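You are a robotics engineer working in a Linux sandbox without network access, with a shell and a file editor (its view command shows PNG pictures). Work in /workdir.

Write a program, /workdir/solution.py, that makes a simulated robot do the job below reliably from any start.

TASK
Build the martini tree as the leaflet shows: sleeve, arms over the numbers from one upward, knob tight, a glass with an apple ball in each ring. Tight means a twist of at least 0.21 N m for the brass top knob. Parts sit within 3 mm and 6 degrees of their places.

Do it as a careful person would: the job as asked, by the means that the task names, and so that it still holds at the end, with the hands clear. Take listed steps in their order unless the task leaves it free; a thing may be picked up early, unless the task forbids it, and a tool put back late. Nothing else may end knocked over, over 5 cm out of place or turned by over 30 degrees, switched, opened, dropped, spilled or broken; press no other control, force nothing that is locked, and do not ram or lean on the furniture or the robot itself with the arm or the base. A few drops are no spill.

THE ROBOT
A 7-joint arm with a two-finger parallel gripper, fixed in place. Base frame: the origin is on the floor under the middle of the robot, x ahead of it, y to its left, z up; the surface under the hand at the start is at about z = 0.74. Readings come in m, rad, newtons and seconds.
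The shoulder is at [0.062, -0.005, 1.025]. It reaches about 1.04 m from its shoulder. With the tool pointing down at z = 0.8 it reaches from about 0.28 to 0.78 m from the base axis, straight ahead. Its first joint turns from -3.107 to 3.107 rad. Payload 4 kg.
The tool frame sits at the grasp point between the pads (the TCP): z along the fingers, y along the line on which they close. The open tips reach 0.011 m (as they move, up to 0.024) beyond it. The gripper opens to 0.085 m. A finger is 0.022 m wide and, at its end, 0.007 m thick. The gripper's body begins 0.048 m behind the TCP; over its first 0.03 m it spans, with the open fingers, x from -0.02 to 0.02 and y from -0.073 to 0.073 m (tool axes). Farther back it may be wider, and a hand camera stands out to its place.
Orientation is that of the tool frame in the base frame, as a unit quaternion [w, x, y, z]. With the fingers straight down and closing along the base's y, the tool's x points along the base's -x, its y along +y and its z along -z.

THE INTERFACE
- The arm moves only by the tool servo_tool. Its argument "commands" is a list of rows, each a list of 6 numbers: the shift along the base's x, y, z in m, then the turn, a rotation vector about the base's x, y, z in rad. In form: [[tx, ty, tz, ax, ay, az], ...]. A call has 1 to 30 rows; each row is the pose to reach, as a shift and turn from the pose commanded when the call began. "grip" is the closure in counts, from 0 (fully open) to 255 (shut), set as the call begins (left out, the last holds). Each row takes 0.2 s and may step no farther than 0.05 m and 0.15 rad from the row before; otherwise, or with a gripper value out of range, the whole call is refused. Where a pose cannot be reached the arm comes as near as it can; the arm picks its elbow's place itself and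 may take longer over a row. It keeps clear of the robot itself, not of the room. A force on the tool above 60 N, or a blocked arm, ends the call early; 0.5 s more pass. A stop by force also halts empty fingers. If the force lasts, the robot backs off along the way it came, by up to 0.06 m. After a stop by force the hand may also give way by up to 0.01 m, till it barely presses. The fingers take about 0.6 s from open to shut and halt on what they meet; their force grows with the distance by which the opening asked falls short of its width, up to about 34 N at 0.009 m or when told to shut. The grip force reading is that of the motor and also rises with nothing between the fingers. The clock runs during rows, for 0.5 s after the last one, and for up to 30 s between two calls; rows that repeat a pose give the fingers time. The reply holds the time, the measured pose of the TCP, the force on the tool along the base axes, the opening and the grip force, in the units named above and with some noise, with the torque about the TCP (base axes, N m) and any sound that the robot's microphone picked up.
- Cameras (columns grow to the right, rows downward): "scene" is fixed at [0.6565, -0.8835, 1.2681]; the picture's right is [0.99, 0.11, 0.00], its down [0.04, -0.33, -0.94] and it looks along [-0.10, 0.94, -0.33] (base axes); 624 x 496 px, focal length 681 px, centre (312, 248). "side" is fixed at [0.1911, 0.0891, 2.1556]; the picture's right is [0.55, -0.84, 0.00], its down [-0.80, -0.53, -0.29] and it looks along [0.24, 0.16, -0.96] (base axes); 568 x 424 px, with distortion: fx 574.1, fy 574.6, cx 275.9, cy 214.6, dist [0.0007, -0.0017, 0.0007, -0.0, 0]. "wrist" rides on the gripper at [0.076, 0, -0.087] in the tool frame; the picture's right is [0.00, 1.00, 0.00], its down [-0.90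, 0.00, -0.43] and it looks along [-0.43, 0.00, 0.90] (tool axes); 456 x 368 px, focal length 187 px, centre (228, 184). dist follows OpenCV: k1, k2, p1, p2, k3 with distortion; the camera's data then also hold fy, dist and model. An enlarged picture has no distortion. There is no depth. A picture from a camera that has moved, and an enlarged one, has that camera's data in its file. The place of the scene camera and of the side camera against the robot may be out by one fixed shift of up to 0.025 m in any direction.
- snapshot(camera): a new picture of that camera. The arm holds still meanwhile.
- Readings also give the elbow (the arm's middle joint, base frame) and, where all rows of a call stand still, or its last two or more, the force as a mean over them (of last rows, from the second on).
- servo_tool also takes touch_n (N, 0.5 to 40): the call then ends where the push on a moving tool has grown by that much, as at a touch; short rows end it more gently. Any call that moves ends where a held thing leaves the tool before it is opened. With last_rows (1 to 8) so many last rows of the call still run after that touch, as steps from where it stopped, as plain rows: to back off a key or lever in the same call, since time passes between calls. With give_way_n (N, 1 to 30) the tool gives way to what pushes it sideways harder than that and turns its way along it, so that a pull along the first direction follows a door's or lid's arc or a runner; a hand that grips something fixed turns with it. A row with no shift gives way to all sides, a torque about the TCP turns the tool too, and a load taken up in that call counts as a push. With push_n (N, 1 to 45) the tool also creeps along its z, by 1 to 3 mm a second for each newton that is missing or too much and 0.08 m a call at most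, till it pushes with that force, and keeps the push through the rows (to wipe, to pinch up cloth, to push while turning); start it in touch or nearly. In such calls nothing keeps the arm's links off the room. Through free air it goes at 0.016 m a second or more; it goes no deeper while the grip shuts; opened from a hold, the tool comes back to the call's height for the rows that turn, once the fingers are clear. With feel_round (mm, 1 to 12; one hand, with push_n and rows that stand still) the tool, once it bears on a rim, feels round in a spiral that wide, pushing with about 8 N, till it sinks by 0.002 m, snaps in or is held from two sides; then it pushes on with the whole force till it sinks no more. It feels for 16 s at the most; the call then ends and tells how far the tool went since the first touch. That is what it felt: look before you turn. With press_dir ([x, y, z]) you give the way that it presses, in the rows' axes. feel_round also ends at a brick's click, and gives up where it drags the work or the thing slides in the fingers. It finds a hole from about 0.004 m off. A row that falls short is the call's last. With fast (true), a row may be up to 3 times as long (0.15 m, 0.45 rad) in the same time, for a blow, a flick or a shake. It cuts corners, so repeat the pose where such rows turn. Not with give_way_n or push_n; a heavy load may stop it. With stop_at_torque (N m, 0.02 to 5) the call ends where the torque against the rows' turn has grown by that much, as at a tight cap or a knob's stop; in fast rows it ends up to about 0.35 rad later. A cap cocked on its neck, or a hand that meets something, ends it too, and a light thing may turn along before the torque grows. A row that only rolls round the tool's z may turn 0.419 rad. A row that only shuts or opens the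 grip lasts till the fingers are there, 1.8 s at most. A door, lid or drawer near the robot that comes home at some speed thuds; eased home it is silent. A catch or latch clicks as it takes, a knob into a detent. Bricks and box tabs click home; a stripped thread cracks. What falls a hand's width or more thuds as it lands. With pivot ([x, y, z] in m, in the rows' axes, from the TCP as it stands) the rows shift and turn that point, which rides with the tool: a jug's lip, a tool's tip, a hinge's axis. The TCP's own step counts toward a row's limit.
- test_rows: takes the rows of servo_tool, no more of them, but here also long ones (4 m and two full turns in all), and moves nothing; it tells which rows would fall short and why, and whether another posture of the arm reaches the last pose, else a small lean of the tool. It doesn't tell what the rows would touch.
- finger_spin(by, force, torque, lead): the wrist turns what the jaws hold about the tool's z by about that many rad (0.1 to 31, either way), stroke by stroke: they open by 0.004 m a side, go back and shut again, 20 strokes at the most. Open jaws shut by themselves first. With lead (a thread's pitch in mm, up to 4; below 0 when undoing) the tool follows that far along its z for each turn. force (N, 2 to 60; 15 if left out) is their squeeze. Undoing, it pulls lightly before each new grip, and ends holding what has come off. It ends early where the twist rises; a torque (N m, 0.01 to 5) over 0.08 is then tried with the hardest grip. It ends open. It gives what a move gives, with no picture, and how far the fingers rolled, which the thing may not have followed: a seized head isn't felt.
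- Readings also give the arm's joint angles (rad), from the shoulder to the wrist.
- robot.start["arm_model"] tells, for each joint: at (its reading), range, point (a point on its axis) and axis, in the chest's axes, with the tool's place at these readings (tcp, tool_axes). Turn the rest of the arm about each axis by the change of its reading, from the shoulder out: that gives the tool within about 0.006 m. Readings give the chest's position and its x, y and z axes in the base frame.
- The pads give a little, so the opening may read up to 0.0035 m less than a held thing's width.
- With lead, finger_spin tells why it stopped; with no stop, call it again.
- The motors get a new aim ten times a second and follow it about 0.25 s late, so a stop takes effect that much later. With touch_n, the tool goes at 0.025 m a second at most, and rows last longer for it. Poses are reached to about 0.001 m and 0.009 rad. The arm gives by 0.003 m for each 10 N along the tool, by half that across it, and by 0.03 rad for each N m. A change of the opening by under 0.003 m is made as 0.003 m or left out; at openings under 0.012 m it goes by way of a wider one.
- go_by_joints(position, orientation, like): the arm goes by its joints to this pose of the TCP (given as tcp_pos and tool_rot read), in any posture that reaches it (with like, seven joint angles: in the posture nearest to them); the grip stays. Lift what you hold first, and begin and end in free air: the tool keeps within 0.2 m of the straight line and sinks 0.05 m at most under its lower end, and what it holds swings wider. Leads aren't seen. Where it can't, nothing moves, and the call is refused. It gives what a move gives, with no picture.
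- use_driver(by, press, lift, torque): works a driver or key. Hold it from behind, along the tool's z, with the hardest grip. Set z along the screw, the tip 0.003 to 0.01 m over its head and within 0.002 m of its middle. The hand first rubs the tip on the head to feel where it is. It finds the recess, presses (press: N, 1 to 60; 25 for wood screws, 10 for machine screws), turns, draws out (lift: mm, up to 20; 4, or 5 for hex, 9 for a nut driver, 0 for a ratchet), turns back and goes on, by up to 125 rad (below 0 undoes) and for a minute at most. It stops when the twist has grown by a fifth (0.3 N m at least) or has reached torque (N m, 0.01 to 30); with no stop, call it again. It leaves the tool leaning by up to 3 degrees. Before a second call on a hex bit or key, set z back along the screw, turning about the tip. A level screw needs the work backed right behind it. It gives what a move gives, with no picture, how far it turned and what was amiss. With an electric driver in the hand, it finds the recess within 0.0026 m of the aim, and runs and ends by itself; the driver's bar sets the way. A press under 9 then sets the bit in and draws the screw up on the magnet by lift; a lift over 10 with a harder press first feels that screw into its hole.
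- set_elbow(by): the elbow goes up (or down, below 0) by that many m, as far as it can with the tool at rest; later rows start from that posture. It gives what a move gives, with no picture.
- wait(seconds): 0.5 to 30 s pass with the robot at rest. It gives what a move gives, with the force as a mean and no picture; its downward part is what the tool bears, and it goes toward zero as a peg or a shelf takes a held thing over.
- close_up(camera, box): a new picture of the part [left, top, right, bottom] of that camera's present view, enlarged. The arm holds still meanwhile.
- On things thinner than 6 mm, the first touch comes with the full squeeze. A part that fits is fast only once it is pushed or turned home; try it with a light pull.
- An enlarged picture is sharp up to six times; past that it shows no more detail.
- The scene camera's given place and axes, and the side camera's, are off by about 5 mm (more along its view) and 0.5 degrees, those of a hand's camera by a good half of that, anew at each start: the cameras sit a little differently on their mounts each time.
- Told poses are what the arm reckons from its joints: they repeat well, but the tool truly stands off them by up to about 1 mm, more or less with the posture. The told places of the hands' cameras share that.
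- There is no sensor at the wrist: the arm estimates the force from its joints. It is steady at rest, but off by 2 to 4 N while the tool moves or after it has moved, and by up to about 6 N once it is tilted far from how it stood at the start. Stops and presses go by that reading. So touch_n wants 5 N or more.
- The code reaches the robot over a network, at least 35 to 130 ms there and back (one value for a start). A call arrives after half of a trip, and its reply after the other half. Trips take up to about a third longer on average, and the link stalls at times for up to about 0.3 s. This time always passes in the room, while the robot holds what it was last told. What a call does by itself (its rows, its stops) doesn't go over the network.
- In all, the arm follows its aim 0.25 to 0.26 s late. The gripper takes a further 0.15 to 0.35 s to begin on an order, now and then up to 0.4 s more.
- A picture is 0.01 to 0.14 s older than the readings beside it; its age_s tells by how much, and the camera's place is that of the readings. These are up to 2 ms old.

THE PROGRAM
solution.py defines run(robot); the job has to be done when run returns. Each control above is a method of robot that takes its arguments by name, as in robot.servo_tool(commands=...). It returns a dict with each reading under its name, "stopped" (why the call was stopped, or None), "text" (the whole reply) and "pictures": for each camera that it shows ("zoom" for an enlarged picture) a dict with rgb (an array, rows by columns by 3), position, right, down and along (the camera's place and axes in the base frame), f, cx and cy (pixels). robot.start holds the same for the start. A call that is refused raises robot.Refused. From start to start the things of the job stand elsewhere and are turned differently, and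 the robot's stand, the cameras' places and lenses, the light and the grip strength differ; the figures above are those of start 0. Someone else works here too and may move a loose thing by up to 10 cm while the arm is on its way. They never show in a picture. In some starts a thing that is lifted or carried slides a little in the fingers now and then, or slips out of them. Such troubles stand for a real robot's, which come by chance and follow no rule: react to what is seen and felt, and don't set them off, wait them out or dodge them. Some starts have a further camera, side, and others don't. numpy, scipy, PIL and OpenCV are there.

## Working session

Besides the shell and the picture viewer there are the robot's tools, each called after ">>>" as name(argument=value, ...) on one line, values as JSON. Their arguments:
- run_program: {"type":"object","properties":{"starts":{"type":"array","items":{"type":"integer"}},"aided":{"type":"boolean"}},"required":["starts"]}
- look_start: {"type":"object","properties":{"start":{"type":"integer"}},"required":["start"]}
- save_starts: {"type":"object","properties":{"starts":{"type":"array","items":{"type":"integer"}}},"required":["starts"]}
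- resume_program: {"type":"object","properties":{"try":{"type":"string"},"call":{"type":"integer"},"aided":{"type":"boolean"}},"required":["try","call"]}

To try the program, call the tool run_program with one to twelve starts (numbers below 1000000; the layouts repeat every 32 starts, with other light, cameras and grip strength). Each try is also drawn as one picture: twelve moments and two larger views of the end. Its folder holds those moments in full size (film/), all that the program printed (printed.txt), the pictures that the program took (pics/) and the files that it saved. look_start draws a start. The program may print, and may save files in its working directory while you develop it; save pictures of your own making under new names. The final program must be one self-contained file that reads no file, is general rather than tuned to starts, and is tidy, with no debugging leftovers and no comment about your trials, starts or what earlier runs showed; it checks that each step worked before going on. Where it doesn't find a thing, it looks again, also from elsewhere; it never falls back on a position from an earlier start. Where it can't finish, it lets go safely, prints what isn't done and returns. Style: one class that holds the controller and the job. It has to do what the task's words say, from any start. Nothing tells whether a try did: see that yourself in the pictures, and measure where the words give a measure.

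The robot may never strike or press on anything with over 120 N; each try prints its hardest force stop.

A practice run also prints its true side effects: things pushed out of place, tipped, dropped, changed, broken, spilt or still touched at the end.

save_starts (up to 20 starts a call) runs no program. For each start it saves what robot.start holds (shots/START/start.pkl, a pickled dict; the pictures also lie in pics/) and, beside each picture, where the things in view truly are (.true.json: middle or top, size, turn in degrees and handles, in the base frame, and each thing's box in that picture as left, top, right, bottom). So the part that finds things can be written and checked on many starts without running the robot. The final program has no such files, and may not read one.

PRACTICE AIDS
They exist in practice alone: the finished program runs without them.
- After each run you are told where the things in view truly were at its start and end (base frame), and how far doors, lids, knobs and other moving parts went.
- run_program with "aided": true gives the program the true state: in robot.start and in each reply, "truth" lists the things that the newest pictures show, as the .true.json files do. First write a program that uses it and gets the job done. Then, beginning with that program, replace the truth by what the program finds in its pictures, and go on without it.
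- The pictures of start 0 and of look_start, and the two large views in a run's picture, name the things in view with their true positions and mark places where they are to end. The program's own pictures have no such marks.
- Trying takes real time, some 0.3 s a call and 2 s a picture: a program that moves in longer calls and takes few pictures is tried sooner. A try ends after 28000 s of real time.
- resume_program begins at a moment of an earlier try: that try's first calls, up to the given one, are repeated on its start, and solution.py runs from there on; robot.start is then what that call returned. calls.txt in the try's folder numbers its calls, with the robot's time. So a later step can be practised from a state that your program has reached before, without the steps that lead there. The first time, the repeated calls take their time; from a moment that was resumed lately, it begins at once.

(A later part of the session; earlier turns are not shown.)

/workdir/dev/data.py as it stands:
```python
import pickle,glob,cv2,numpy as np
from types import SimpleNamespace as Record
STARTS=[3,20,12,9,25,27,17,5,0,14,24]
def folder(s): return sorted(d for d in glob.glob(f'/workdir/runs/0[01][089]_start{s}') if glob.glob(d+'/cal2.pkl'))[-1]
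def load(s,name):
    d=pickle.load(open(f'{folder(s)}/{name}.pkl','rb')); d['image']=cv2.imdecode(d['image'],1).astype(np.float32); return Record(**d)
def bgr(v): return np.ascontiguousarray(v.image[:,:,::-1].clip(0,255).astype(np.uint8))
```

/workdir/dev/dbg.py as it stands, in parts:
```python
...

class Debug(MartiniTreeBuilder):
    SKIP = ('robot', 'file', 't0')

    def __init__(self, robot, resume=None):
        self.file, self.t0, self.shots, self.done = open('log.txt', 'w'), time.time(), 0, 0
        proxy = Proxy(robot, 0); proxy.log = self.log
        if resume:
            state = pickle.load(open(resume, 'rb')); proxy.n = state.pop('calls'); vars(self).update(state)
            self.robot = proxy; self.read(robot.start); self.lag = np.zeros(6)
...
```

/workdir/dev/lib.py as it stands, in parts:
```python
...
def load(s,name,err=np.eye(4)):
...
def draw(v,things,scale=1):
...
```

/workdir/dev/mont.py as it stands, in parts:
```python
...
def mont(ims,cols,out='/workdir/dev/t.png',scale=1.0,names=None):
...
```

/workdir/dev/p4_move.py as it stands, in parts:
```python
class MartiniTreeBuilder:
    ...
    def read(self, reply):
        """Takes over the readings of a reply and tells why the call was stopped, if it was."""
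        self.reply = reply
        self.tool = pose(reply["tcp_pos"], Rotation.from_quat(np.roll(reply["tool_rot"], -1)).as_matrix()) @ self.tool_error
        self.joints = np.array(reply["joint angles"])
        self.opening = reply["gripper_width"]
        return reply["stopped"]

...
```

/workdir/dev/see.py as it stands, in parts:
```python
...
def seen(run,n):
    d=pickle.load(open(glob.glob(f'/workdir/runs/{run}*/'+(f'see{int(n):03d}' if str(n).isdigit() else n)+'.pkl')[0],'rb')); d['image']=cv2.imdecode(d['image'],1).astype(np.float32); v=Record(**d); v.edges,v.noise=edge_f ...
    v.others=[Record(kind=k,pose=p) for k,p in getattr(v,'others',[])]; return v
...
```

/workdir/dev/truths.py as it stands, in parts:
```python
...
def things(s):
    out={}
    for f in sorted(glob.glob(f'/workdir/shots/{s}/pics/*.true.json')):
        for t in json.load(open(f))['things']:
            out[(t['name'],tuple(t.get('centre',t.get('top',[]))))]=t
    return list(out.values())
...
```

```bash
cd /workdir; tail -n +85 runs/016_start20/log.txt | cut -c1-420; ls runs/016_start20
```

```text
 189  222.9 STEP arm 3
 189  222.9 PICK arm at [ 59.  709.7 754.6] cost 1.3 lean 24 
 190  222.9   go_by_joints  {} -> p[ 366.2  473.7 1066.6] F[ 1.3  1.5 -0.6] T[-12.   4.  24.] w38.8/0
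 191  225.9   go_by_joints  {} -> p[ 88.7 672.7 984. ] F[-0.5  0.7 -0.9] T[ -8. -41. -24.] w38.8/0
 192  235.6 WATCH here 0.97 best 0.97 [0 0]
 193  235.6   go_by_joints  {} -> p[ 88.9 674.2 864.8] F[-0.3  0.3 -0.2] T[-19. -23.  11.] w38.8/0
 195  238.3   servo_tool [0. 0. 0. 0. 0. 0.] {'grip': 138} -> p[ 89.  674.3 865.1] F[-0.3  0.5  0.1] T[-21. -22.  10.] w38.8/0
 197  239.1 WATCH here 0.97 best 0.97 [0 0]
 198  239.1 SEE 31 arm 0.81  d[ 0.4 -0.   0.6] r[ 0.1  0.  -0. ] at[ 93.7 676.9 747.2] tilt 0.2
 199  239.1   servo_tool [  0.8  -0.3 -54.6   1.2  -0.5   1.2] {'touch_n': 8} -> p[ 90.2 673.9 810.6] F[0.1 0.4 0.3] T[  0. -13.  17.] w38.8/0
 200  242.3 WATCH here 0.97 best 0.97 [0 0]
 201  242.3 SEE 32 arm 0.79  d[-0.2 -0.1  0.2] r[ 0.1 -0.1  0. ] at[ 93.5 676.7 747.4] tilt 0.1
 202  242.3   servo_tool [ -0.4  -0.2 -24.9   2.3  -1.4   0.4] {'touch_n': 8} -> p[ 90.  674.  785.6] F[-0.4  0.3 -0.7] T[  4. -27.  11.] w38.8/0
 203  244.2   servo_tool [0. 0. 0. 0. 0. 0.] {'grip': 255} -> p[ 90.1 674.1 785.8] F[-0.3  0.3 -0.3] T[  5. -25.  10.] w27.6/25
 204  245.3   servo_tool [ 0.4  0.1 79.9 -2.2  1.2 -0.9] {} -> p[ 90.  673.9 865.9] F[ 0.2  0.  -0.6] T[ -7. -14.   3.] w27.6/25
 205  247.5 SEE 33 arm(held) 0.87  d[ 0.2 -0.2 -0.2] r[ 0.  -0.1 -0.1] at[ 93.5 676.3 827.3] tilt 0.1
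 205  247.5 CHECKPOINT ck205 picked real 120 cpu 10
 206  247.5   go_by_joints  {} -> p[  90.   676.5 1063.4] F[ 0.1  1.2 -0.2] T[-22.  -1.   0.] w27.6/25
 207  250.0   go_by_joints  {} -> p[ 590.   145.  1037.1] F[-0.1  1.7 -1.7] T[-30.  -7. -14.] w27.6/25
 208  253.4 WATCH here 0.97 best 0.97 [0 0]
 209  253.4   go_by_joints  {} -> p[590.8 145.  837.9] F[ 0.8  2.1 -2.3] T[-37.   3.   5.] w27.6/25
 211  256.6 SEE 34 arm(held) 0.92  d[ 0.8 -2.3  0.1] r[ 0.1 -0.1 -0.1] at[593.6 139.3 800.2] tilt 0.1
 212  256.6   servo_tool [ -0.7   1.9 -61.2  -2.3   0.    1.9] {'touch_n': 6} -> p[589.8 146.9 777.7] F[ 1.1  0.9 -0.9] T[-16.  -8.  -7.] w27.6/25
 213  260.0   servo_tool [0. 0. 0. 0. 0. 0.] {'grip': 138} -> p[589.8 146.9 777.7] F[ 1.4  0.6 -1.5] T[-13. -12.  -7.] w38.8/0
 214  261.1   servo_tool [-16.6  22.6  64.2   2.2  -0.3  -4.3] {} -> p[573.3 170.1 841.7] F[-0.1  1.4 -1.9] T[-26. -30. -13.] w38.8/0
 215  263.1 SEE 35 arm 0.83  d[ 0.1 -0.3  0.7] r[-0.3 -0.1  0.2] at[592.6 140.6 739.8] tilt 0.1
 215  263.1 PICK arm at [629.  171.1 747.8] cost 0.4 lean 36 
 216  263.1 WATCH here 0.97 best 0.97 [0 0]
 217  263.1   go_by_joints  {} -> p[589.  147.6 857. ] F[ 0.6  1.3 -1.8] T[-27.  -3. -33.] w38.8/0
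 219  266.2   servo_tool [0. 0. 0. 0. 0. 0.] {'grip': 138} -> p[588.9 147.6 857. ] F[ 0.5  1.4 -1.8] T[-27.  -3. -32.] w38.8/0
 221  267.0 WATCH here 0.97 best 0.97 [0 0]
 222  267.0 SEE 36 arm 0.79  d[-0.1 -0.1  0. ] r[0.  0.1 0. ] at[592.5 140.4 739.8] tilt 0.1
 223  267.0   servo_tool [  0.1   0.  -55.2  -3.2   1.6  -1.8] {'touch_n': 8} -> p[588.9 148.  801.5] F[ 0.2  2.3 -0.6] T[-25.  -1. -23.] w38.8/0
 224  270.2 WATCH here 0.97 best 0.97 [0 0]
 225  270.2 SEE 37 arm 0.90  d[0.  0.1 0.1] r[ 0. -0. -0.] at[592.5 140.5 740. ] tilt 0.1
 226  270.2   servo_tool [  0.   -0.  -24.8   2.    0.7  -1. ] {'touch_n': 8} -> p[588.6 147.6 776.3] F[ 0.1  2.9 -0.8] T[-25.  -4. -37.] w38.8/0
 227  272.2   servo_tool [0. 0. 0. 0. 0. 0.] {'grip': 255} -> p[588.5 147.6 776.1] F[-0.7  2.6 -1.1] T[-44. -10. -16.] w27.6/25
 228  273.3   servo_tool [-0.   0.1 79.6 -4.4 -2.3  2.4] {} -> p[588.7 147.9 855.9] F[-0.7  1.3 -2.7] T[-14. -28. -28.] w27.6/24
 229  275.6 SEE 38 arm(held) 0.88  d[-1.3 -0.7 -0.2] r[ 0.1  0.  -0.2] at[591.5 140.1 819.6] tilt 0.0
 229  275.6 CHECKPOINT ck229 picked real 145 cpu 12
 230  275.6   go_by_joints  {} -> p[590.  147.2 918. ] F[-0.7  0.7 -2.2] T[-16. -39. -15.] w27.6/25
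 231  277.1   go_by_joints  {} -> p[478.2 268.9 976.4] F[ 0.9  1.2 -2.2] T[-21.  -3.   6.] w27.6/25
 232  283.2   go_by_joints  {} -> p[ 380.4  427.3 1091.4] F[ 1.   0.8 -0.6] T[  5. -18.  20.] w27.6/25
 233  289.7 WATCH here 0.97 best 0.97 [0 0]
 234  289.7   go_by_joints  {} -> p[ 378.7  427.9 1032.9] F[ 0.7  1.8 -0.4] T[-2. -3.  7.] w27.6/25
 236  292.0 SEE 39 arm(held) 0.90  d[-0.7 -2.8 -0.2] r[-0.1 -0.3 -0.1] at[373.5 432.  996.5] tilt 0.4
 238  292.0 SEE 40 base 0.88  d[-0.2  0.2  0. ] r[ 0.  0. -0.] at[319.2 492.1 739.7] tilt 0.1
 239  292.0   servo_tool [-54.4  60.2   0.1   2.1   4.1   5.4] {} -> p[ 324.3  488.5 1033.9] F[ 0.7  0.4 -0.5] T[  9. -13.  -6.] w27.6/25
 240  294.1 SEE 41 arm(held) 0.88  d[-0.2 -0.1  0.1] r[ 0.1  0.1 -0. ] at[318.9 492.5 997.5] tilt 0.3
 241  294.1   servo_tool [  0.2   0.1 -32.8  -2.5  -0.2  -0.3] {'touch_n': 6} -> p[ 324.3  488.3 1000.3] F[ 0.9  0.8 -0.1] T[-12.  -8.  36.] w27.6/25
 242  296.3 SEE 42 arm(held) 0.88  d[0.3 0.3 0.2] r[ 0.2 -0.   0.1] at[319.2 492.5 964.1] tilt 0.3
 243  296.3   servo_tool [ -0.2  -0.1 -19.1  -3.8   1.2  -2.2] {'touch_n': 6} -> p[324.3 488.6 981.5] F[0.4 1.  0. ] T[-24. -20.   7.] w27.6/25
 244  298.6   servo_tool [ -0.   -0.1 -66.   -1.3   0.8  -1. ] {'touch_n': 10} -> p[324.4 488.4 916.4] F[0.6 1.2 2.4] T[12.  5.  3.] w27.6/24
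 245  302.0   servo_tool [0. 0. 0. 0. 0. 0.] {'grip': 138} -> p[324.3 488.5 915.1] F[0.9 1.2 0.5] T[ 0.  9. 16.] w38.8/0
 246  303.2   servo_tool [ 29.  -29.5  58.6  -3.7  -4.    5.2] {} -> p[354.  458.3 974.2] F[ 0.4  0.4 -0.1] T[ -2. -11.   0.] w38.8/0
 247  305.1 SEE 43 arm 0.86  d[ 0.3 -0.1 -1.5] r[ 0.2 -1.3 -0.3] at[319.3 492.1 878.7] tilt 1.4
 247  305.1 CHECKPOINT ck247 arm 3 real 176 cpu 12
 247  305.1 STEP arm 4
 247  305.1 PICK arm at [-26.7 619.9 754.7] cost 1.0 lean 24 
 248  305.1   go_by_joints  {} -> p[ 355.2  457.5 1093.3] F[ 0.   0.  -0.3] T[ 4. -6.  0.] w38.8/0
 249  307.2   go_by_joints  {} -> p[ 12.9 587.3 983.7] F[1.9 1.7 0.4] T[ 0. 28. 18.] w38.8/0
 250  310.0 WATCH here 0.94 best 0.94 [0 0]
 251  310.0   go_by_joints  {} -> p[ 12.7 586.8 864.9] F[ 0.6  0.2 -0.5] T[16. -8.  3.] w38.8/0
 253  312.7   servo_tool [0. 0. 0. 0. 0. 0.] {'grip': 138} -> p[ 12.7 586.8 865.1] F[ 0.5  0.3 -0.6] T[16. -8.  3.] w38.8/0
 254  313.4 SEE 44 knob 0.50  d[ 1.2  0.4 -1.9] r[0.1 0.1 0. ] at[ 73.5 578.7 744.2] tilt 0.6
 255  313.4 WATCH here 0.92 best 0.92 [0 0]
 256  313.4 SEE 45 arm 0.86  d[0.1 0.5 1. ] r[ 0.1 -0.1  0.1] at[  7.9 587.7 747.7] tilt 0.3
 257  313.4   servo_tool [  0.    0.4 -54.1   3.2  -3.7  -0.1] {'touch_n': 8} -> p[ 12.3 587.5 810.7] F[ 2.   1.8 -0.9] T[ 6. 32. 19.] w38.8/0
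 258  316.6 WATCH here 0.92 best 0.92 [0 0]
 259  316.6 SEE 46 arm 0.81  d[-0.5 -0.2 -0. ] r[-0.1  0.1 -0. ] at[  7.4 587.5 747.7] tilt 0.2
 260  316.6   servo_tool [ -0.3  -0.1 -24.9  -0.8   1.7  -0.6] {'touch_n': 8} -> p[ 12.4 587.3 786. ] F[0.8 1.  0.1] T[-3. 11. -1.] w38.8/0
 261  318.6   servo_tool [0. 0. 0. 0. 0. 0.] {'grip': 255} -> p[ 12.4 587.3 785.9] F[1.1 1.1 0.1] T[ 3. 15.  0.] w27.6/25
 262  319.9   servo_tool [ 0.1 -0.1 80.  -0.7 -2.3  1.5] {} -> p[ 12.9 587.2 866.1] F[ 1.1  1.5 -1.2] T[-4. 13.  2.] w27.6/25
 263  322.1 SEE 47 arm(held) 0.85  d[ 0.2 -1.5 -0.1] r[-0.3  0.1 -0.9] at[  8.1 585.8 827.8] tilt 0.2
 263  322.1 CHECKPOINT ck263 picked real 189 cpu 13
 264  322.1   go_by_joints  {} -> p[ 14.  587.2 926.2] F[ 1.5  1.4 -1.7] T[-7. 40. -6.] w27.6/24
 265  323.8   go_by_joints  {} -> p[ 233.   500.6 1093.9] F[ 0.2  0.8 -1.7] T[-10. -21.   0.] w27.6/25
 266  334.9 WATCH here 0.94 best 0.94 [0 0]
 267  334.9   go_by_joints  {} -> p[ 234.3  500.3 1035.1] F[-0.1  0.6 -1.7] T[ -7. -28.   5.] w27.6/24
 269  337.2 SEE 48 arm(held) 0.89  d[-1.2 -2.9 -0.2] r[-0.1  0.1  0.1] at[238.4 498.3 996.8] tilt 0.0
 271  337.2 SEE 49 base 0.90  d[ 0.1 -0.7  0.1] r[ 0.   0.1 -0.1] at[319.3 491.3 739.8] tilt 0.0
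 272  337.2   servo_tool [81.  -6.9  0.  -0.7  0.2 -5.2] {} -> p[ 315.4  493.6 1035.5] F[-0.2  0.9 -1.3] T[ 2. -1.  0.] w27.6/25
 273  339.4 SEE 50 arm(held) 0.82  d[0.1 0.3 0. ] r[-0.1  0.1  0. ] at[319.3 491.4 997. ] tilt 0.3
 274  339.4   servo_tool [ -0.1  -0.3 -32.6   2.3  -1.6   0.3] {'touch_n': 6} -> p[ 315.3  493.1 1002.5] F[-1.4  1.5 -1.1] T[-28. -58.  -9.] w27.6/25
 275  341.5 SEE 51 arm(held) 0.84  d[-0.2  0.1 -0.3] r[-0.1 -0.2 -0. ] at[319.1 490.9 963.7] tilt 0.3
 276  341.5   servo_tool [  0.3   0.  -18.6   2.7   2.1   1. ] {'touch_n': 6} -> p[315.1 493.7 983.8] F[ 0.   1.4 -2.1] T[ -6. -19.   9.] w27.6/25
 277  343.8   servo_tool [  0.2  -0.1 -37.9   1.6   0.    0.5] {'touch_n': 10} -> p[315.6 493.9 946.4] F[ 0.6  1.1 -0.8] T[-15. -14.  17.] w27.6/25
 278  346.1   servo_tool [0. 0. 0. 0. 0. 0.] {'grip': 138} -> p[315.7 493.9 946.5] F[ 0.8  0.9 -0.6] T[-19. -13.  15.] w38.8/0
 279  347.2   servo_tool [-27.9   3.8  64.3  -3.8  -0.1  -1.1] {} -> p[ 287.9  497.1 1010.5] F[-1.   0.7 -0.5] T[ -5. -34.  -9.] w38.8/0
 280  349.2 SEE 52 arm 0.89  d[-0.3  0.3 -0.2] r[1.1 0.2 0. ] at[319.  491.7 908.1] tilt 1.1
 280  349.2 CHECKPOINT ck280 arm 4 real 212 cpu 14
 280  349.2 STEP arm 5
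 280  349.2 PICK arm at [ 16.1 664.8 754.7] cost 1.6 lean 24 
 281  349.2   go_by_joints  {} -> p[ 289.9  501.3 1068.1] F[-1.1  1.8 -1.5] T[ -3. -25. -25.] w38.8/0
 282  350.7   go_by_joints  {} -> p[147.2 559.2 996.8] F[0.4 0.2 0. ] T[  5. -11.   8.] w38.8/0
 283  355.2   go_by_joints  {} -> p[ 54.6 627.7 924.1] F[ 1.8  1.5 -0.2] T[-23.   5.  19.] w38.8/0
 284  360.3 WATCH here 0.93 best 0.93 [0 0]
 285  360.3   go_by_joints  {} -> p[ 54.  628.2 864.3] F[0.7 1.9 0. ] T[-14. -15.  18.] w38.8/0
 287  362.5   servo_tool [0. 0. 0. 0. 0. 0.] {'grip': 138} -> p[ 53.5 628.7 865.2] F[0.6 2.  0. ] T[-15. -15.  18.] w38.8/0
 289  363.2 WATCH here 0.93 best 0.93 [0 0]
 290  363.2 SEE 53 arm 0.90  d[0.1 0.2 0.9] r[-0.2  0.1 -0. ] at[ 50.6 632.2 747.6] tilt 0.3
 291  363.2   servo_tool [  0.2  -0.2 -54.3  -6.6   4.4   1. ] {'touch_n': 8} -> p[ 53.2 628.4 810.7] F[ 0.7  0.9 -0.1] T[-11.   8.  15.] w38.8/0
 292  366.5 WATCH here 0.92 best 0.92 [0 0]
 293  366.5 SEE 54 arm 0.89  d[-0.1 -0.2  0.6] r[-0.2 -0.1 -0.1] at[ 50.5 632.1 748.2] tilt 0.5
 294  366.5   servo_tool [ -0.1  -0.1 -24.3  -3.6  -2.8   0. ] {'touch_n': 8} -> p[ 53.  628.1 786. ] F[ 0.1  1.1 -1. ] T[-21. -16.  22.] w38.8/0
 295  368.4   servo_tool [0. 0. 0. 0. 0. 0.] {'grip': 255} -> p[ 53.3 628.3 786.4] F[ 0.5  1.2 -0.4] T[-16. -11.  21.] w27.6/25
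 296  369.5   servo_tool [ 0.3  0.3 79.6 -4.4  0.7 -0.1] {} -> p[ 53.4 628.  866.2] F[ 0.1  2.4 -0.7] T[-35. -18.   9.] w27.6/25
 297  371.7 SEE 55 arm(held) 0.88  d[-1.7 -0.9 -0.8] r[ 0.1  0.2 -1. ] at[ 48.8 630.9 827.2] tilt 0.5
 297  371.7 CHECKPOINT ck297 picked real 226 cpu 15
 298  371.7   go_by_joints  {} -> p[ 236.5  466.6 1094.9] F[ 0.4  0.2 -1.5] T[-11. -29. -11.] w27.6/25
 299  381.1 WATCH here 0.96 best 0.96 [0 0]
 300  381.1   go_by_joints  {} -> p[ 237.5  467.9 1035.4] F[-0.7  1.1 -1. ] T[ -7. -31.  19.] w27.6/25
 302  383.4 SEE 56 arm(held) 0.90  d[ 0.6 -2.9  0. ] r[-0.4 -0.3  0.3] at[243.  467.4 996.9] tilt 0.5
 304  383.4 SEE 57 base 0.93  d[ 0.   0.  -0.2] r[ 0.  -0.1  0. ] at[319.3 491.4 739.6] tilt 0.1
 305  383.4   servo_tool [76.4 23.8 -0.3  6.9  5.2 -3.6] {} -> p[ 314.1  491.6 1035.5] F[-0.4  0.7 -0.8] T[ -4. -36.   2.] w27.6/25
 306  385.4 SEE 58 arm(held) 0.86  d[-0.3  0.1  0.2] r[-0.1  0.1 -0. ] at[319.1 491.4 996.7] tilt 0.2
 307  385.4   servo_tool [  0.2  -0.2 -32.7   2.3  -1.2  -0.2] {'touch_n': 6} -> p[ 314.   491.8 1002.4] F[-0.3  1.4 -0.6] T[-20. -35.  15.] w27.6/25
 308  387.6 SEE 59 arm(held) 0.89  d[ 0.4 -0.4 -0.7] r[-0.3 -0.6  0.2] at[319.3 491.2 962.9] tilt 0.8
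 309  387.6   servo_tool [  0.    0.1 -18.1   7.    9.8  -4. ] {'touch_n': 6} -> p[314.1 491.6 984.8] F[-0.1  0.4  0.1] T[  4. -16.  15.] w27.6/25
 310  389.9   servo_tool [  0.    0.  -10.    0.3  -0.2   0.2] {'touch_n': 10} -> p[314.2 491.3 975.2] F[-0.7  1.   1. ] T[-10. -23.   5.] w27.6/25
 311  391.1   servo_tool [0. 0. 0. 0. 0. 0.] {'grip': 138} -> p[314.3 491.3 975.3] F[-0.6  0.9  1.4] T[ -8. -23.   7.] w38.8/0
 312  392.2   servo_tool [-26.1  -8.6  64.7   1.3   0.8  -0.2] {} -> p[ 287.5  482.9 1039.2] F[-0.5  1.  -0.7] T[-11. -29. -19.] w38.8/0
 313  394.2 SEE 60 arm 0.92  d[ 0.   0.1 -1. ] r[-0.7  1.6  0. ] at[319.1 491.4 935.1] tilt 1.7
 313  394.2 CHECKPOINT ck313 arm 5 real 249 cpu 16
 313  394.2 STEP knob 1
 313  394.2 PICK knob at [ 72.3 578.1 764.1] cost 0.7 lean -0 
 314  394.2   go_by_joints  {} -> p[ 291.1  492.5 1093.4] F[-0.4  1.4 -0.5] T[ -4. -34.  -8.] w38.8/0
 315  395.6   go_by_joints  {} -> p[ 72.3 577.8 922.8] F[ 0.  1. -1.] T[-13. -12.  -4.] w38.8/0
 316  398.0 WATCH here 0.94 best 0.94 [0 0]
 317  398.0   go_by_joints  {} -> p[ 74.  578.6 863.7] F[-0.4  1.5 -0.5] T[-18. -14.  -7.] w38.8/0
 319  400.2   servo_tool [0. 0. 0. 0. 0. 0.] {'grip': 132} -> p[ 73.9 578.4 864. ] F[-0.4  1.5 -0.6] T[-18. -15.  -6.] w41.6/0
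 321  401.5 WATCH here 0.94 best 0.94 [0 0]
 322  401.5 SEE 61 knob 0.74  d[-0.5 -0.7 -1.3] r[-0.4 -0.   0. ] at[ 71.8 577.4 744.8] tilt 0.1
 323  401.5   servo_tool [ -0.7  -0.1 -56.9  -6.5   0.7   2. ] {'touch_n': 8} -> p[ 72.8 578.5 806.5] F[0.3 1.9 0.1] T[-19. -12.  14.] w41.6/0
 324  404.8 WATCH here 0.95 best 0.95 [0 0]
 325  404.8 SEE 62 knob 0.74  d[-0.2 -0.1  1.1] r[-0.1  0.1 -0. ] at[ 71.6 577.2 745.9] tilt 0.2
 326  404.8   servo_tool [ -0.   -0.2 -23.7  -3.5   2.4   0.6] {'touch_n': 8} -> p[ 72.9 578.2 782.7] F[1.1 1.7 0.3] T[-7. -3. 10.] w41.6/0
 327  406.7   servo_tool [0. 0. 0. 0. 0. 0.] {'grip': 255} -> p[ 72.8 578.2 782.9] F[1.  1.8 0.8] T[-10.  -4.   6.] w29.7/25
 328  408.3   servo_tool [-0.1  0.1 79.6 -2.   2.7  4.4] {} -> p[ 72.5 578.4 863.2] F[ 0.2  1.1 -2.7] T[-15.  -6.  -2.] w29.7/25
 329  410.4 SEE 63 knob(held) 0.69  d[ 0.4 -1.1  0.6] r[0.2 0.2 0. ] at[ 71.7 576.4 826.8] tilt 0.4
 329  410.4 CHECKPOINT ck329 picked real 261 cpu 16
 330  410.4 WATCH here 0.94 best 0.94 [0 0]
 331  410.4   go_by_joints  {} -> p[ 241.7  507.8 1043.4] F[ 0.9  1.7 -2.7] T[-29.   9.   7.] w29.7/24
 333  413.6 SEE 64 knob(held) 0.70  d[ 0.4 -0.1 -0.3] r[-0.5  0.2 -0. ] at[ 240.8  506.  1006.4] tilt 0.5
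 335  413.6 SEE 65 base 0.87  d[-0.2 -0.   0.2] r[-0.  -0.   0.1] at[319.1 491.3 739.7] tilt 0.1
 336  413.6   servo_tool [ 78.1 -14.9   0.4   8.8   0.    1.5] {} -> p[ 320.4  493.2 1043.2] F[ 1.4  1.7 -1.9] T[-20.  15.  -6.] w29.7/25
 337  415.4 SEE 66 knob(held) 0.69  d[-0.1  0.2  0.1] r[ 0.1 -0.2 -0. ] at[ 319.2  491.8 1006.6] tilt 0.1
 338  415.4   servo_tool [  0.   -0.2 -26.   -2.2   2.2   1.3] {} -> p[ 319.4  492.4 1017.7] F[ 0.   0.5 -1.2] T[-5. -5.  1.] w29.7/25
 339  416.9 SEE 67 knob(held) 0.67  d[ 0.3 -0.2  0.1] r[0.3 0.2 0. ] at[318.4 491.  981.2] tilt 0.5
 339  416.9 CHECKPOINT ck339 over stud real 269 cpu 17
 340  416.9   servo_tool [ -0.2   0.4 -12.2  -6.   -3.7   0.4] {'touch_n': 6} -> p[ 319.1  493.4 1006.2] F[-1.4  0.4  0.9] T[  6. -15.  12.] w29.7/24 STOP stopped in row 3: the force on the tool changed by as much as was asked; the commanded pose now lies on the row's line, as far along as the tool got
 340  416.9      TEXT stopped in row 3: the force on the tool changed by as much as was asked; the commanded pose now lies on the row's line, as far along as the tool got
 341  418.3   finger_spin  {'by': 31, 'lead': 1.25, 'torque': 0.3} -> p[ 319.8  493.9 1003.6] F[-0.2  1.5  0.1] T[ -9. -24.  12.] w44.4/0
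 341  418.3      TEXT fingers rolled: 14.312 | strokes: 6
 341  479.2 height -9.6
 342  479.2   finger_spin  {'by': 31, 'lead': 1.25, 'torque': 0.3} -> p[ 319.4  493.2 1001. ] F[ 0.2  1.6 -1. ] T[ 1. -6. -4.] w44.4/0
 342  479.2      TEXT fingers rolled: 15.708 | strokes: 6
 342  551.2 height -12.2
 343  551.2   finger_spin  {'by': 31, 'lead': 1.25, 'torque': 0.3} -> p[319.3 492.8 999.7] F[ 1.5  1.7 -1. ] T[-7. 17. -2.] w44.8/0 STOP the twist at the wrist rose to the torque asked for
 343  551.2      TEXT fingers rolled: 7.854 | strokes: 5 | stopped: the twist at the wrist rose to the torque asked for
 343  603.5 height -13.5
 344  603.5   servo_tool [0. 0. 0. 0. 0. 0.] {'grip': 132} -> p[319.3 492.8 999.7] F[ 1.5  1.7 -1. ] T[-9. 16. -2.] w40.9/0
 345  604.7   servo_tool [ 0.4 -0.8 70.   0.   0.   0. ] {} -> p[ 319.3  492.3 1069.7] F[ 1.4  2.  -0.8] T[-32.  11.  12.] w40.9/0
 346  606.7 SEE 68 knob 0.81  d[-0.4 -0.1 -3.1] r[-0.4  0.7 -0. ] at[318.2 491.2 961.2] tilt 0.8
 346  606.7 CHECKPOINT ck346 knob 1 real 485 cpu 17
 346  606.7 STEP glass 1
 346  606.7 PICK glass at [452.6 376.4 797.8] cost 0.2 lean -0 
 347  606.7   go_by_joints  {} -> p[ 321.9  493.4 1129.5] F[ 0.4  2.  -0.5] T[-17. -16.  -6.] w40.9/0
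 348  608.5   go_by_joints  {} -> p[452.4 376.5 985.1] F[ 0.3  1.9 -1.9] T[-10.   9.   6.] w40.9/0
 349  610.6 WATCH here 0.97 best 0.97 [0 0]
 350  610.6   go_by_joints  {} -> p[453.9 377.5 925.5] F[ 1.   1.5 -1.5] T[  8. -10.   1.] w40.9/0
 352  612.9   servo_tool [0. 0. 0. 0. 0. 0.] {'grip': 51} -> p[453.7 377.5 925.6] F[ 0.8  1.3 -1.5] T[ 5. -9.  4.] w68.9/0
 353  614.0 SEE 69 glass 0.58  d[-0.3 -0.1 -0.8] r[ 0.   0.2 -0. ] at[513.5 310.4 747.1] tilt 0.3
 353  614.0 SEE 70 glass 0.66  d[0.2 0.1 0.5] r[-0.1  0.  -0. ] at[390.7 318.2 748.3] tilt 0.3
 353  614.0 SEE 71 glass 0.64  d[ 0.2 -0.  -0.4] r[-0.2 -0.7 -0.1] at[516.  434.7 747.3] tilt 1.0
 354  614.0 WATCH here 0.97 best 0.97 [0 0]
 355  614.0 SEE 72 glass 0.65  d[ 0.1  0.2 -0.3] r[ 0.3 -0.5  0. ] at[453.1 376.9 747.6] tilt 0.5
 356  614.0   servo_tool [ -0.   -0.2 -55.5   4.3 -10.    3.5] {'touch_n': 8} -> p[453.5 377.4 869.5] F[ 1.4  1.3 -0.6] T[-10.  12.  29.] w68.9/0
 357  617.5 WATCH here 0.96 best 0.96 [0 0]
 358  617.5 SEE 73 glass 0.62  d[-0.2 -0.1 -0. ] r[-0.1  0.1 -0. ] at[452.9 376.7 747.5] tilt 0.4
 359  617.5   servo_tool [ -0.1  -0.  -24.8  -1.2   1.6  -0.7] {'touch_n': 8} -> p[453.7 377.2 844.9] F[ 0.9  0.7 -1.2] T[-1.  6. 19.] w68.9/0
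 360  619.4   servo_tool [0. 0. 0. 0. 0. 0.] {'grip': 99} -> p[453.7 377.3 845.2] F[ 0.9  0.8 -0.9] T[-2.  7. 19.] w55.6/18
 361  620.7   servo_tool [ 0.1 -0.1 79.9  0.4 -2.   1.7] {} -> p[453.9 377.4 925.6] F[ 0.1  0.9 -1.9] T[-6. -7. -4.] w55.6/18
 362  622.9 SEE 74 glass(held) 0.63  d[-0.4 -0.7 -0. ] r[0.4 0.6 3.3] at[452.4 376.5 827.9] tilt 0.6
 362  622.9 CHECKPOINT ck362 picked real 497 cpu 18
 363  622.9   go_by_joints  {} -> p[ 453.8  377.7 1046.7] F[-0.1  1.5 -1.7] T[-16. -21.  -4.] w55.6/18
 364  626.1   go_by_joints  {} -> p[ 313.6  567.3 1067.4] F[ 0.   0.7 -1.7] T[ 6. -2.  2.] w55.6/19
 365  629.3 WATCH here 0.96 best 0.96 [0 0]
 366  629.3   go_by_joints  {} -> p[318.1 578.6 953.4] F[ 0.3  1.8 -0.9] T[-17.  12.  18.] w55.6/18
 368  632.1 SEE 75 glass(held) 0.64  d[-1.5 -0.   0.1] r[-0.   0.2 -0.2] at[317.9 576.3 856.2] tilt 0.2
 369  632.1 SEE 76 arm 0.32 NOT THERE d[0. 0. 0.] r[0. 0. 0.] at[318.9 491.5 823.6] tilt 0.4
 369  632.1 MISHAP the ring is not where it was
calls.txt
ck123.pkl
ck139.pkl
ck156.pkl
ck172.pkl
ck189.pkl
ck205.pkl
ck229.pkl
ck247.pkl
ck263.pkl
ck280.pkl
ck297.pkl
ck313.pkl
ck329.pkl
ck339.pkl
ck346.pkl
ck362.pkl
film
film.png
log.txt
pics
printed.txt
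see010.pkl
see011.pkl
see012.pkl
see013.pkl
see014.pkl
see015.pkl
see016.pkl
see017.pkl
see018.pkl
see019.pkl
see020.pkl
see021.pkl
see022.pkl
see023.pkl
see024.pkl
see025.pkl
see026.pkl
see027.pkl
see028.pkl
see029.pkl
see030.pkl
see031.pkl
see032.pkl
see033.pkl
see034.pkl
see035.pkl
see036.pkl
see037.pkl
see038.pkl
see039.pkl
see040.pkl
see041.pkl
see042.pkl
see043.pkl
see044.pkl
see045.pkl
see046.pkl
see047.pkl
see048.pkl
see049.pkl
see050.pkl
see051.pkl
see052.pkl
see053.pkl
see054.pkl
see055.pkl
see056.pkl
see057.pkl
see058.pkl
see059.pkl
see060.pkl
see061.pkl
see062.pkl
see063.pkl
see064.pkl
see065.pkl
see066.pkl
see067.pkl
see068.pkl
see069.pkl
see070.pkl
see071.pkl
see072.pkl
see073.pkl
see074.pkl
see075.pkl
see076.pkl
solution.py
```

```bash
cd /workdir; python dev/see.py 016_start20 66-68 74-76; cat runs/016_start20/printed.txt; tail -n 32 runs/016_start20/calls.txt | cut -c1-250
```

```text
glass 1: the ring is not where it was
real 506 cpu 20 calls 369
338 416.9 s servo_tool
339 416.9 s close_up
340 418.3 s servo_tool
341 479.2 s finger_spin
342 551.2 s finger_spin
343 603.5 s finger_spin
344 604.7 s servo_tool
345 606.7 s servo_tool
346 606.7 s close_up
347 608.5 s go_by_joints
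348 610.6 s go_by_joints
349 610.6 s snapshot
350 611.9 s go_by_joints
351 612.9 s wait
352 614.0 s servo_tool
353 614.1 s close_up
354 614.3 s snapshot
355 614.4 s close_up
356 617.5 s servo_tool
357 617.5 s snapshot
358 617.6 s close_up
359 619.4 s servo_tool
360 620.7 s servo_tool
361 622.9 s servo_tool
362 622.9 s close_up
363 626.1 s go_by_joints
364 629.3 s go_by_joints
365 629.4 s snapshot
366 631.1 s go_by_joints
367 632.1 s wait
368 632.2 s close_up
369 632.3 s close_up
```

View /workdir/dev/t.png

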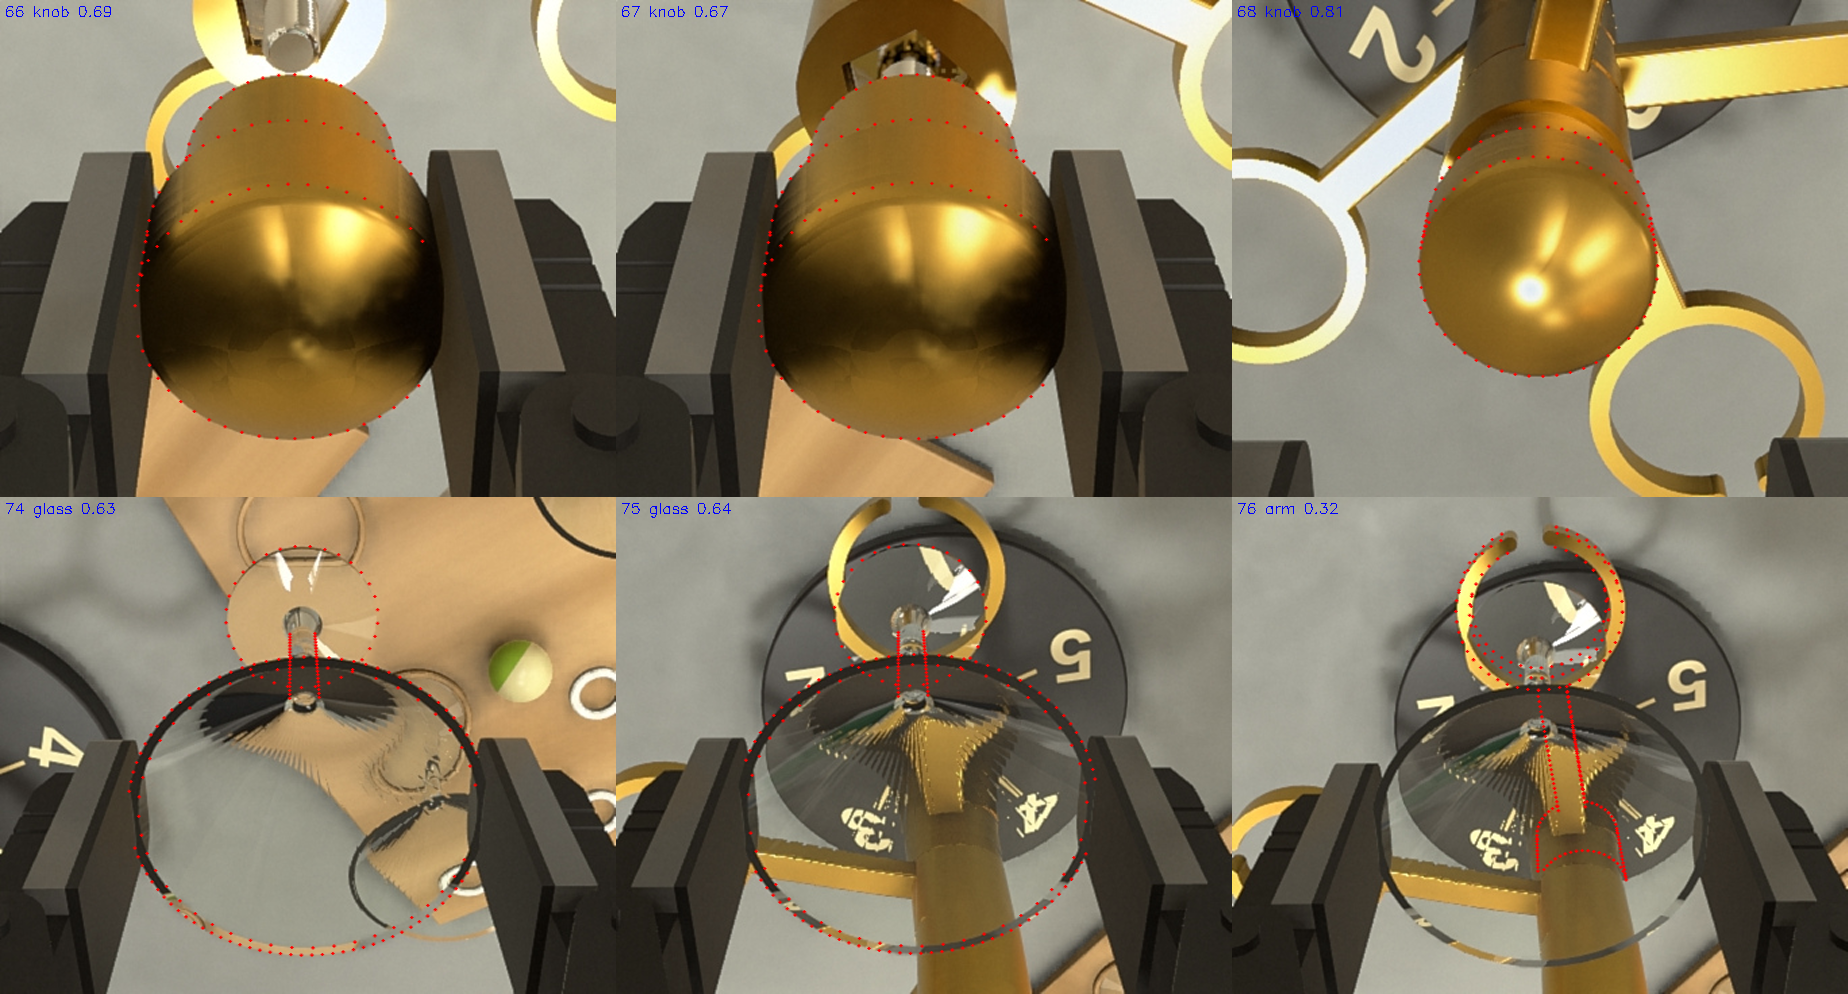

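View /workdir/runs/016_start20/film.png

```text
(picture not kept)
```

```bash
cd /workdir; cat dev/lib.py; cat dev/t_stock.py; cat dev/truths.py | head -20; python - <<'E'
import json,glob,numpy as np
names={}
for s in range(32):
    T={}
    for f in glob.glob(f'shots/{s}/**/*.true.json',recursive=True):
        d=json.load(open(f)); d=d if isinstance(d,list) else d.get('things',d)
        for t in d:
            k=t.get('middle') or t.get('top'); T[(t['name'],tuple(k))]=t
    if s==0: print(list(T.values())[0])
    b=[k[1] for k in T if 'base' in k[0]][0]
    near=sorted((round(np.hypot(k[1][0]-b[0],k[1][1]-b[1]),3),k[0][-6:]) for k in T if 'base' not in k[0])[:2]
    for k in T: names.setdefault(k[0],[]).append(T[k].get('size'))
    print(s,near,end=' | ')
print({k:(len(v),v[0]) for k,v in names.items()})
E
```

```text
# exec this: loads the program pieces and the dataset helpers
import sys,time,glob,os
sys.path.insert(0,'/workdir/dev')
def source(): return ''.join(open(f).read() for f in sorted(glob.glob('/workdir/dev/p[0-9]_*.py')))
open('/workdir/dev/tree.py','w').write(source())
exec(compile(source(),'/workdir/dev/tree.py','exec'))
import data; from data import STARTS,bgr; from mont import mont; from truths import things as true_things
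np.set_printoptions(precision=3,suppress=True,linewidth=170)
def load(s,name,err=np.eye(4)):
    v=data.load(s,name)
    if name[:4] in('surv','over'):
        im=v.image; H,W=368,456
        for r in range(2):
            for c in range(im.shape[1]//W):
                t=im[r*H:(r+1)*H,c*W:(c+1)*W]
                if c: t*=np.median((im[r*H:(r+1)*H,c*W-1]+1)/(t[:,0]+1))
                elif r: t*=np.median((im[r*H-1,c*W:(c+1)*W]+1)/(t[0]+1))
    v.edges,v.noise=edge_field(v.image); v.planes=None; v.camera=v.told@err
    return v
def true_pose(t):
    k={'martini tree base':'base','long brass sleeve':'sleeve','brass tree arm':'arm','tasting glass':'glass','apple ball':'ball'}[t['name']]
    return k,np.array(t['centre'])
def draw(v,things,scale=1):
    im=cv2.resize(bgr(v),None,fx=scale,fy=scale,interpolation=cv2.INTER_CUBIC)
    for t in things:
        e=visible_outline(v,t.kind,t.pose)
        for u in project(v,carry(t.pose,e[:,:3])): cv2.circle(im,(int(((u[0]+.5)*scale-.5)*8),int(((u[1]+.5)*scale-.5)*8)),6,(0,0,255),-1,cv2.LINE_AA,3)
        if len(e) and hasattr(t,'score'):
            u=project(v,carry(t.pose,MIDDLE[t.kind]))*scale; cv2.putText(im,f'{t.kind[0]}{t.score:.2f}',(int(u[0])+10,int(u[1])-15),0,0.5,(255,0,0),1)
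    return im
exec(open('/workdir/dev/lib.py').read()); exec(open('/workdir/dev/fake.py').read())
import pickle
cal=pickle.load(open('cal.pkl','rb'))
for s in [int(a) for a in sys.argv[1:]]:
    f,E=cal[s]; V=[load(s,f'surv{i}',E) for i in range(7)]
    b=MartiniTreeBuilder(Fake(s)); b.base=Record(kind='base',pose=f); b.mount_error=E; b.numbers=read_numbers(f,[load(s,f'cal{i}',E) for i in range(3)])[0]
    t0=time.time(); b.take_stock(V)
    T=[true_pose(t) for t in true_things(s) if t['name'] in ('long brass sleeve','brass tree arm','tasting glass','apple ball')]
    row=[]
    for t in b.loose:
        c=carry(t.pose,{'arm':(0.0475,0,0.014),'glass':(0,0,0.0425)}.get(t.kind,MIDDLE[t.kind])); d=min([norm(c-u[1]) for u in T if u[0]==t.kind],default=9)
        row.append(f'{t.kind[0]}{t.score:.2f}'+(f'[{d*1000:.0f}]' if d<0.02 else '')+(f'<{np.degrees(np.arccos(t.pose[2,2])):.0f}' if t.pose[2,2]<0.997 and t.kind!='ball' else ''))
    print(s,len(b.loose),round(time.time()-t0),len(b.fixtures),' '.join(row),flush=True)
    d=dict(vars(b)); [d.pop(k) for k in('robot','reply','lens')]; pickle.dump(d,open(f'stock{s}.pkl','wb'))
import json,glob,numpy as np
def things(s):
    out={}
    for f in sorted(glob.glob(f'/workdir/shots/{s}/pics/*.true.json')):
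        for t in json.load(open(f))['things']:
            out[(t['name'],tuple(t.get('centre',t.get('top',[]))))]=t
    return list(out.values())
if __name__=='__main__':
  for s in range(32):
    T=things(s)
    names={}
    for t in T: names.setdefault(t['name'],[]).append(t)
    print('==',s,{k:len(v) for k,v in names.items()} if s<2 else [len(v) for k,v in sorted(names.items())])
    for t in T:
        if t['name']=='martini tree base' or (t['tilt']!=0 and t['name']!='apple ball') or t['name'] not in ('apple ball','tasting glass','brass tree arm','long brass sleeve'):
            print('   ',t['name'],t['centre'],t['size'],t['yaw'],t['tilt'],t['foot_top_z'],{k:v for k,v in t.items() if k not in('name','centre','size','yaw','tilt','foot_top_z','box')})Traceback (most recent call last):
  File "<stdin>", line 8, in <module>
TypeError: 'NoneType' object is not iterable
```

```bash
cd /workdir/dev; python - <<'E'
import numpy as np
from truths import things
names={}
for s in range(32):
    T=things(s)
    b=[t['centre'] for t in T if 'base' in t['name']][0]
    near=sorted((round(float(np.hypot(t['centre'][0]-b[0],t['centre'][1]-b[1])),3),t['name'][-5:]) for t in T if 'base' not in t['name'])[:1]
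    for t in T: names.setdefault(t['name'],[]).append(t['size'])
    print(s,near,[(t['name'],t['centre'],t['size']) for t in T if t['name'] not in ('martini tree base','long brass sleeve','brass tree arm','tasting glass','apple ball')],end=' | ')
print({k:(len(v),v[0]) for k,v in names.items()})
E
cat fake.py; ls ../runs/012_start20 | head -40 | tr '\n' ' '; grep STOCK ../runs/012_start20/log.txt
```

```text
0 [(0.169, 'leeve')] [] | 1 [(0.194, 'glass')] [] | 2 [(0.162, 'glass')] [] | 3 [(0.16, 'glass')] [] | 4 [(0.144, 'glass')] [] | 5 [(0.21, 'leeve')] [] | 6 [(0.158, 'leeve')] [] | 7 [(0.213, 'leeve')] [] | 8 [(0.187, 'glass')] [] | 9 [(0.152, 'leeve')] [] | 10 [(0.204, 'glass')] [] | 11 [(0.168, 'glass')] [] | 12 [(0.11, 'leeve')] [] | 13 [(0.172, 'leeve')] [] | 14 [(0.173, 'glass')] [] | 15 [(0.186, 'glass')] [] | 16 [(0.175, 'leeve')] [] | 17 [(0.174, 'leeve')] [] | 18 [(0.214, 'glass')] [] | 19 [(0.195, 'leeve')] [] | 20 [(0.177, 'glass')] [] | 21 [(0.148, 'leeve')] [] | 22 [(0.135, 'glass')] [] | 23 [(0.138, 'glass')] [] | 24 [(0.144, 'glass')] [] | 25 [(0.133, 'leeve')] [] | 26 [(0.172, 'glass')] [] | 27 [(0.141, 'leeve')] [] | 28 [(0.179, 'glass')] [] | 29 [(0.193, 'glass')] [] | 30 [(0.132, 'leeve')] [] | 31 [(0.182, 'leeve')] [] | {'martini tree base': (32, [0.15, 0.15, 0.237]), 'long brass sleeve': (32, [0.028, 0.028, 0.07]), 'brass tree arm': (160, [0.123, 0.048, 0.028]), 'tasting glass': (160, [0.056, 0.056, 0.085]), 'apple ball': (128, [0.022, 0.022, 0.022])}
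# kinematics-only stand-in for offline planner tests (exec after the program source)
import pickle,sys
sys.path.insert(0,'/workdir/dev')
from truths import things as true_things
np.set_printoptions(precision=2,suppress=True,linewidth=150)
class Fake:
    class Refused(Exception): pass
    def __init__(s,n,verbose=False):
        s.start=pickle.load(open(f'/workdir/shots/{n}/start.pkl','rb')); s.q=np.array(s.start['joint angles']); s.start['truth']=true_things(n); s.v=verbose; s.t=0; s.n=0; s.w=0.085
    def rep(s):
        t=forward(s.q)[2]
        return {'tcp_pos':t[:3,3],'tool_rot':np.roll(Rotation.from_matrix(t[:3,:3]).as_quat(),1),'joint angles':s.q,'gripper_width':s.w,'stopped':None}
    def go_by_joints(s,position,orientation,like):
        if s.v: print('go',np.array(position),np.array(like),'z',forward(like)[2][:3,2],'wrist',forward(like)[1],'elbow',forward(like)[0])
        s.t+=0.5+abs(np.array(like)-s.q).max()/0.34; s.n+=1; s.q=np.array(like); return s.rep()
    def servo_tool(s,commands,grip=None,**k):
        if grip is not None: s.w=0.0851-0.000333*grip
        c=np.array(commands[-1]); t=shifted(forward(s.q)[2],c[:3],c[3:]); o=inverse(t); s.q=o[abs(o-s.q).sum(1).argmin()]; s.t+=0.5+0.2*len(commands); return s.rep()
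    def wait(s,seconds): return s.rep()
calls.txt ck17.pkl ck86.pkl film film.png log.txt pics printed.txt solution.py surv86_0.pkl surv86_1.pkl surv86_2.pkl surv86_3.pkl surv86_4.pkl surv86_5.pkl surv86_6.pkl   86   89.7 STOCK a0.90[-27. 620. 755.]<0 a0.90[ 16. 665. 755.]<0 a0.88[102. 755. 755.]<0 a0.83[182. 871. 751.]<4 a0.82[ 59. 710. 755.]<0 s0.89[130. 640. 782.]<0 g0.77[453. 376. 798.]<0 g0.76[514. 311. 798.]<0 g0.73[390. 318. 798.]<0 g0.72[515. 435. 798.]<0 g0.55[676. 416. 763.]<84 b0.84[501. 241. 758.]<1 b0.83[406. 171. 758.]<0 b0.83[452. 216. 758.]<2 b0.81[368. 257. 758.]<1 k0.86[ 72. 578. 764.]<0
```

```bash
cd /workdir/dev; cat > t_surv.py <<'E'
exec(open('/workdir/dev/see.py').read().split("if __name__")[0])
run,n=sys.argv[1:3]
st=pickle.load(open(glob.glob(f'/workdir/runs/{run}*/ck{n}.pkl')[0],'rb'))
V=[seen(run,os.path.basename(f)[:-4]) for f in sorted(glob.glob(f'/workdir/runs/{run}*/surv{n}_*.pkl'))]
idx=[int(a) for a in sys.argv[3:]] or range(len(V))
mont([draw(V[i],st['loose'],0.7) for i in idx],2)
E
sed -i 's/^class Debug/class Debug/' dbg.py; python t_surv.py 012_start20 86 1 2 3 4
```

```text
(no output)
```

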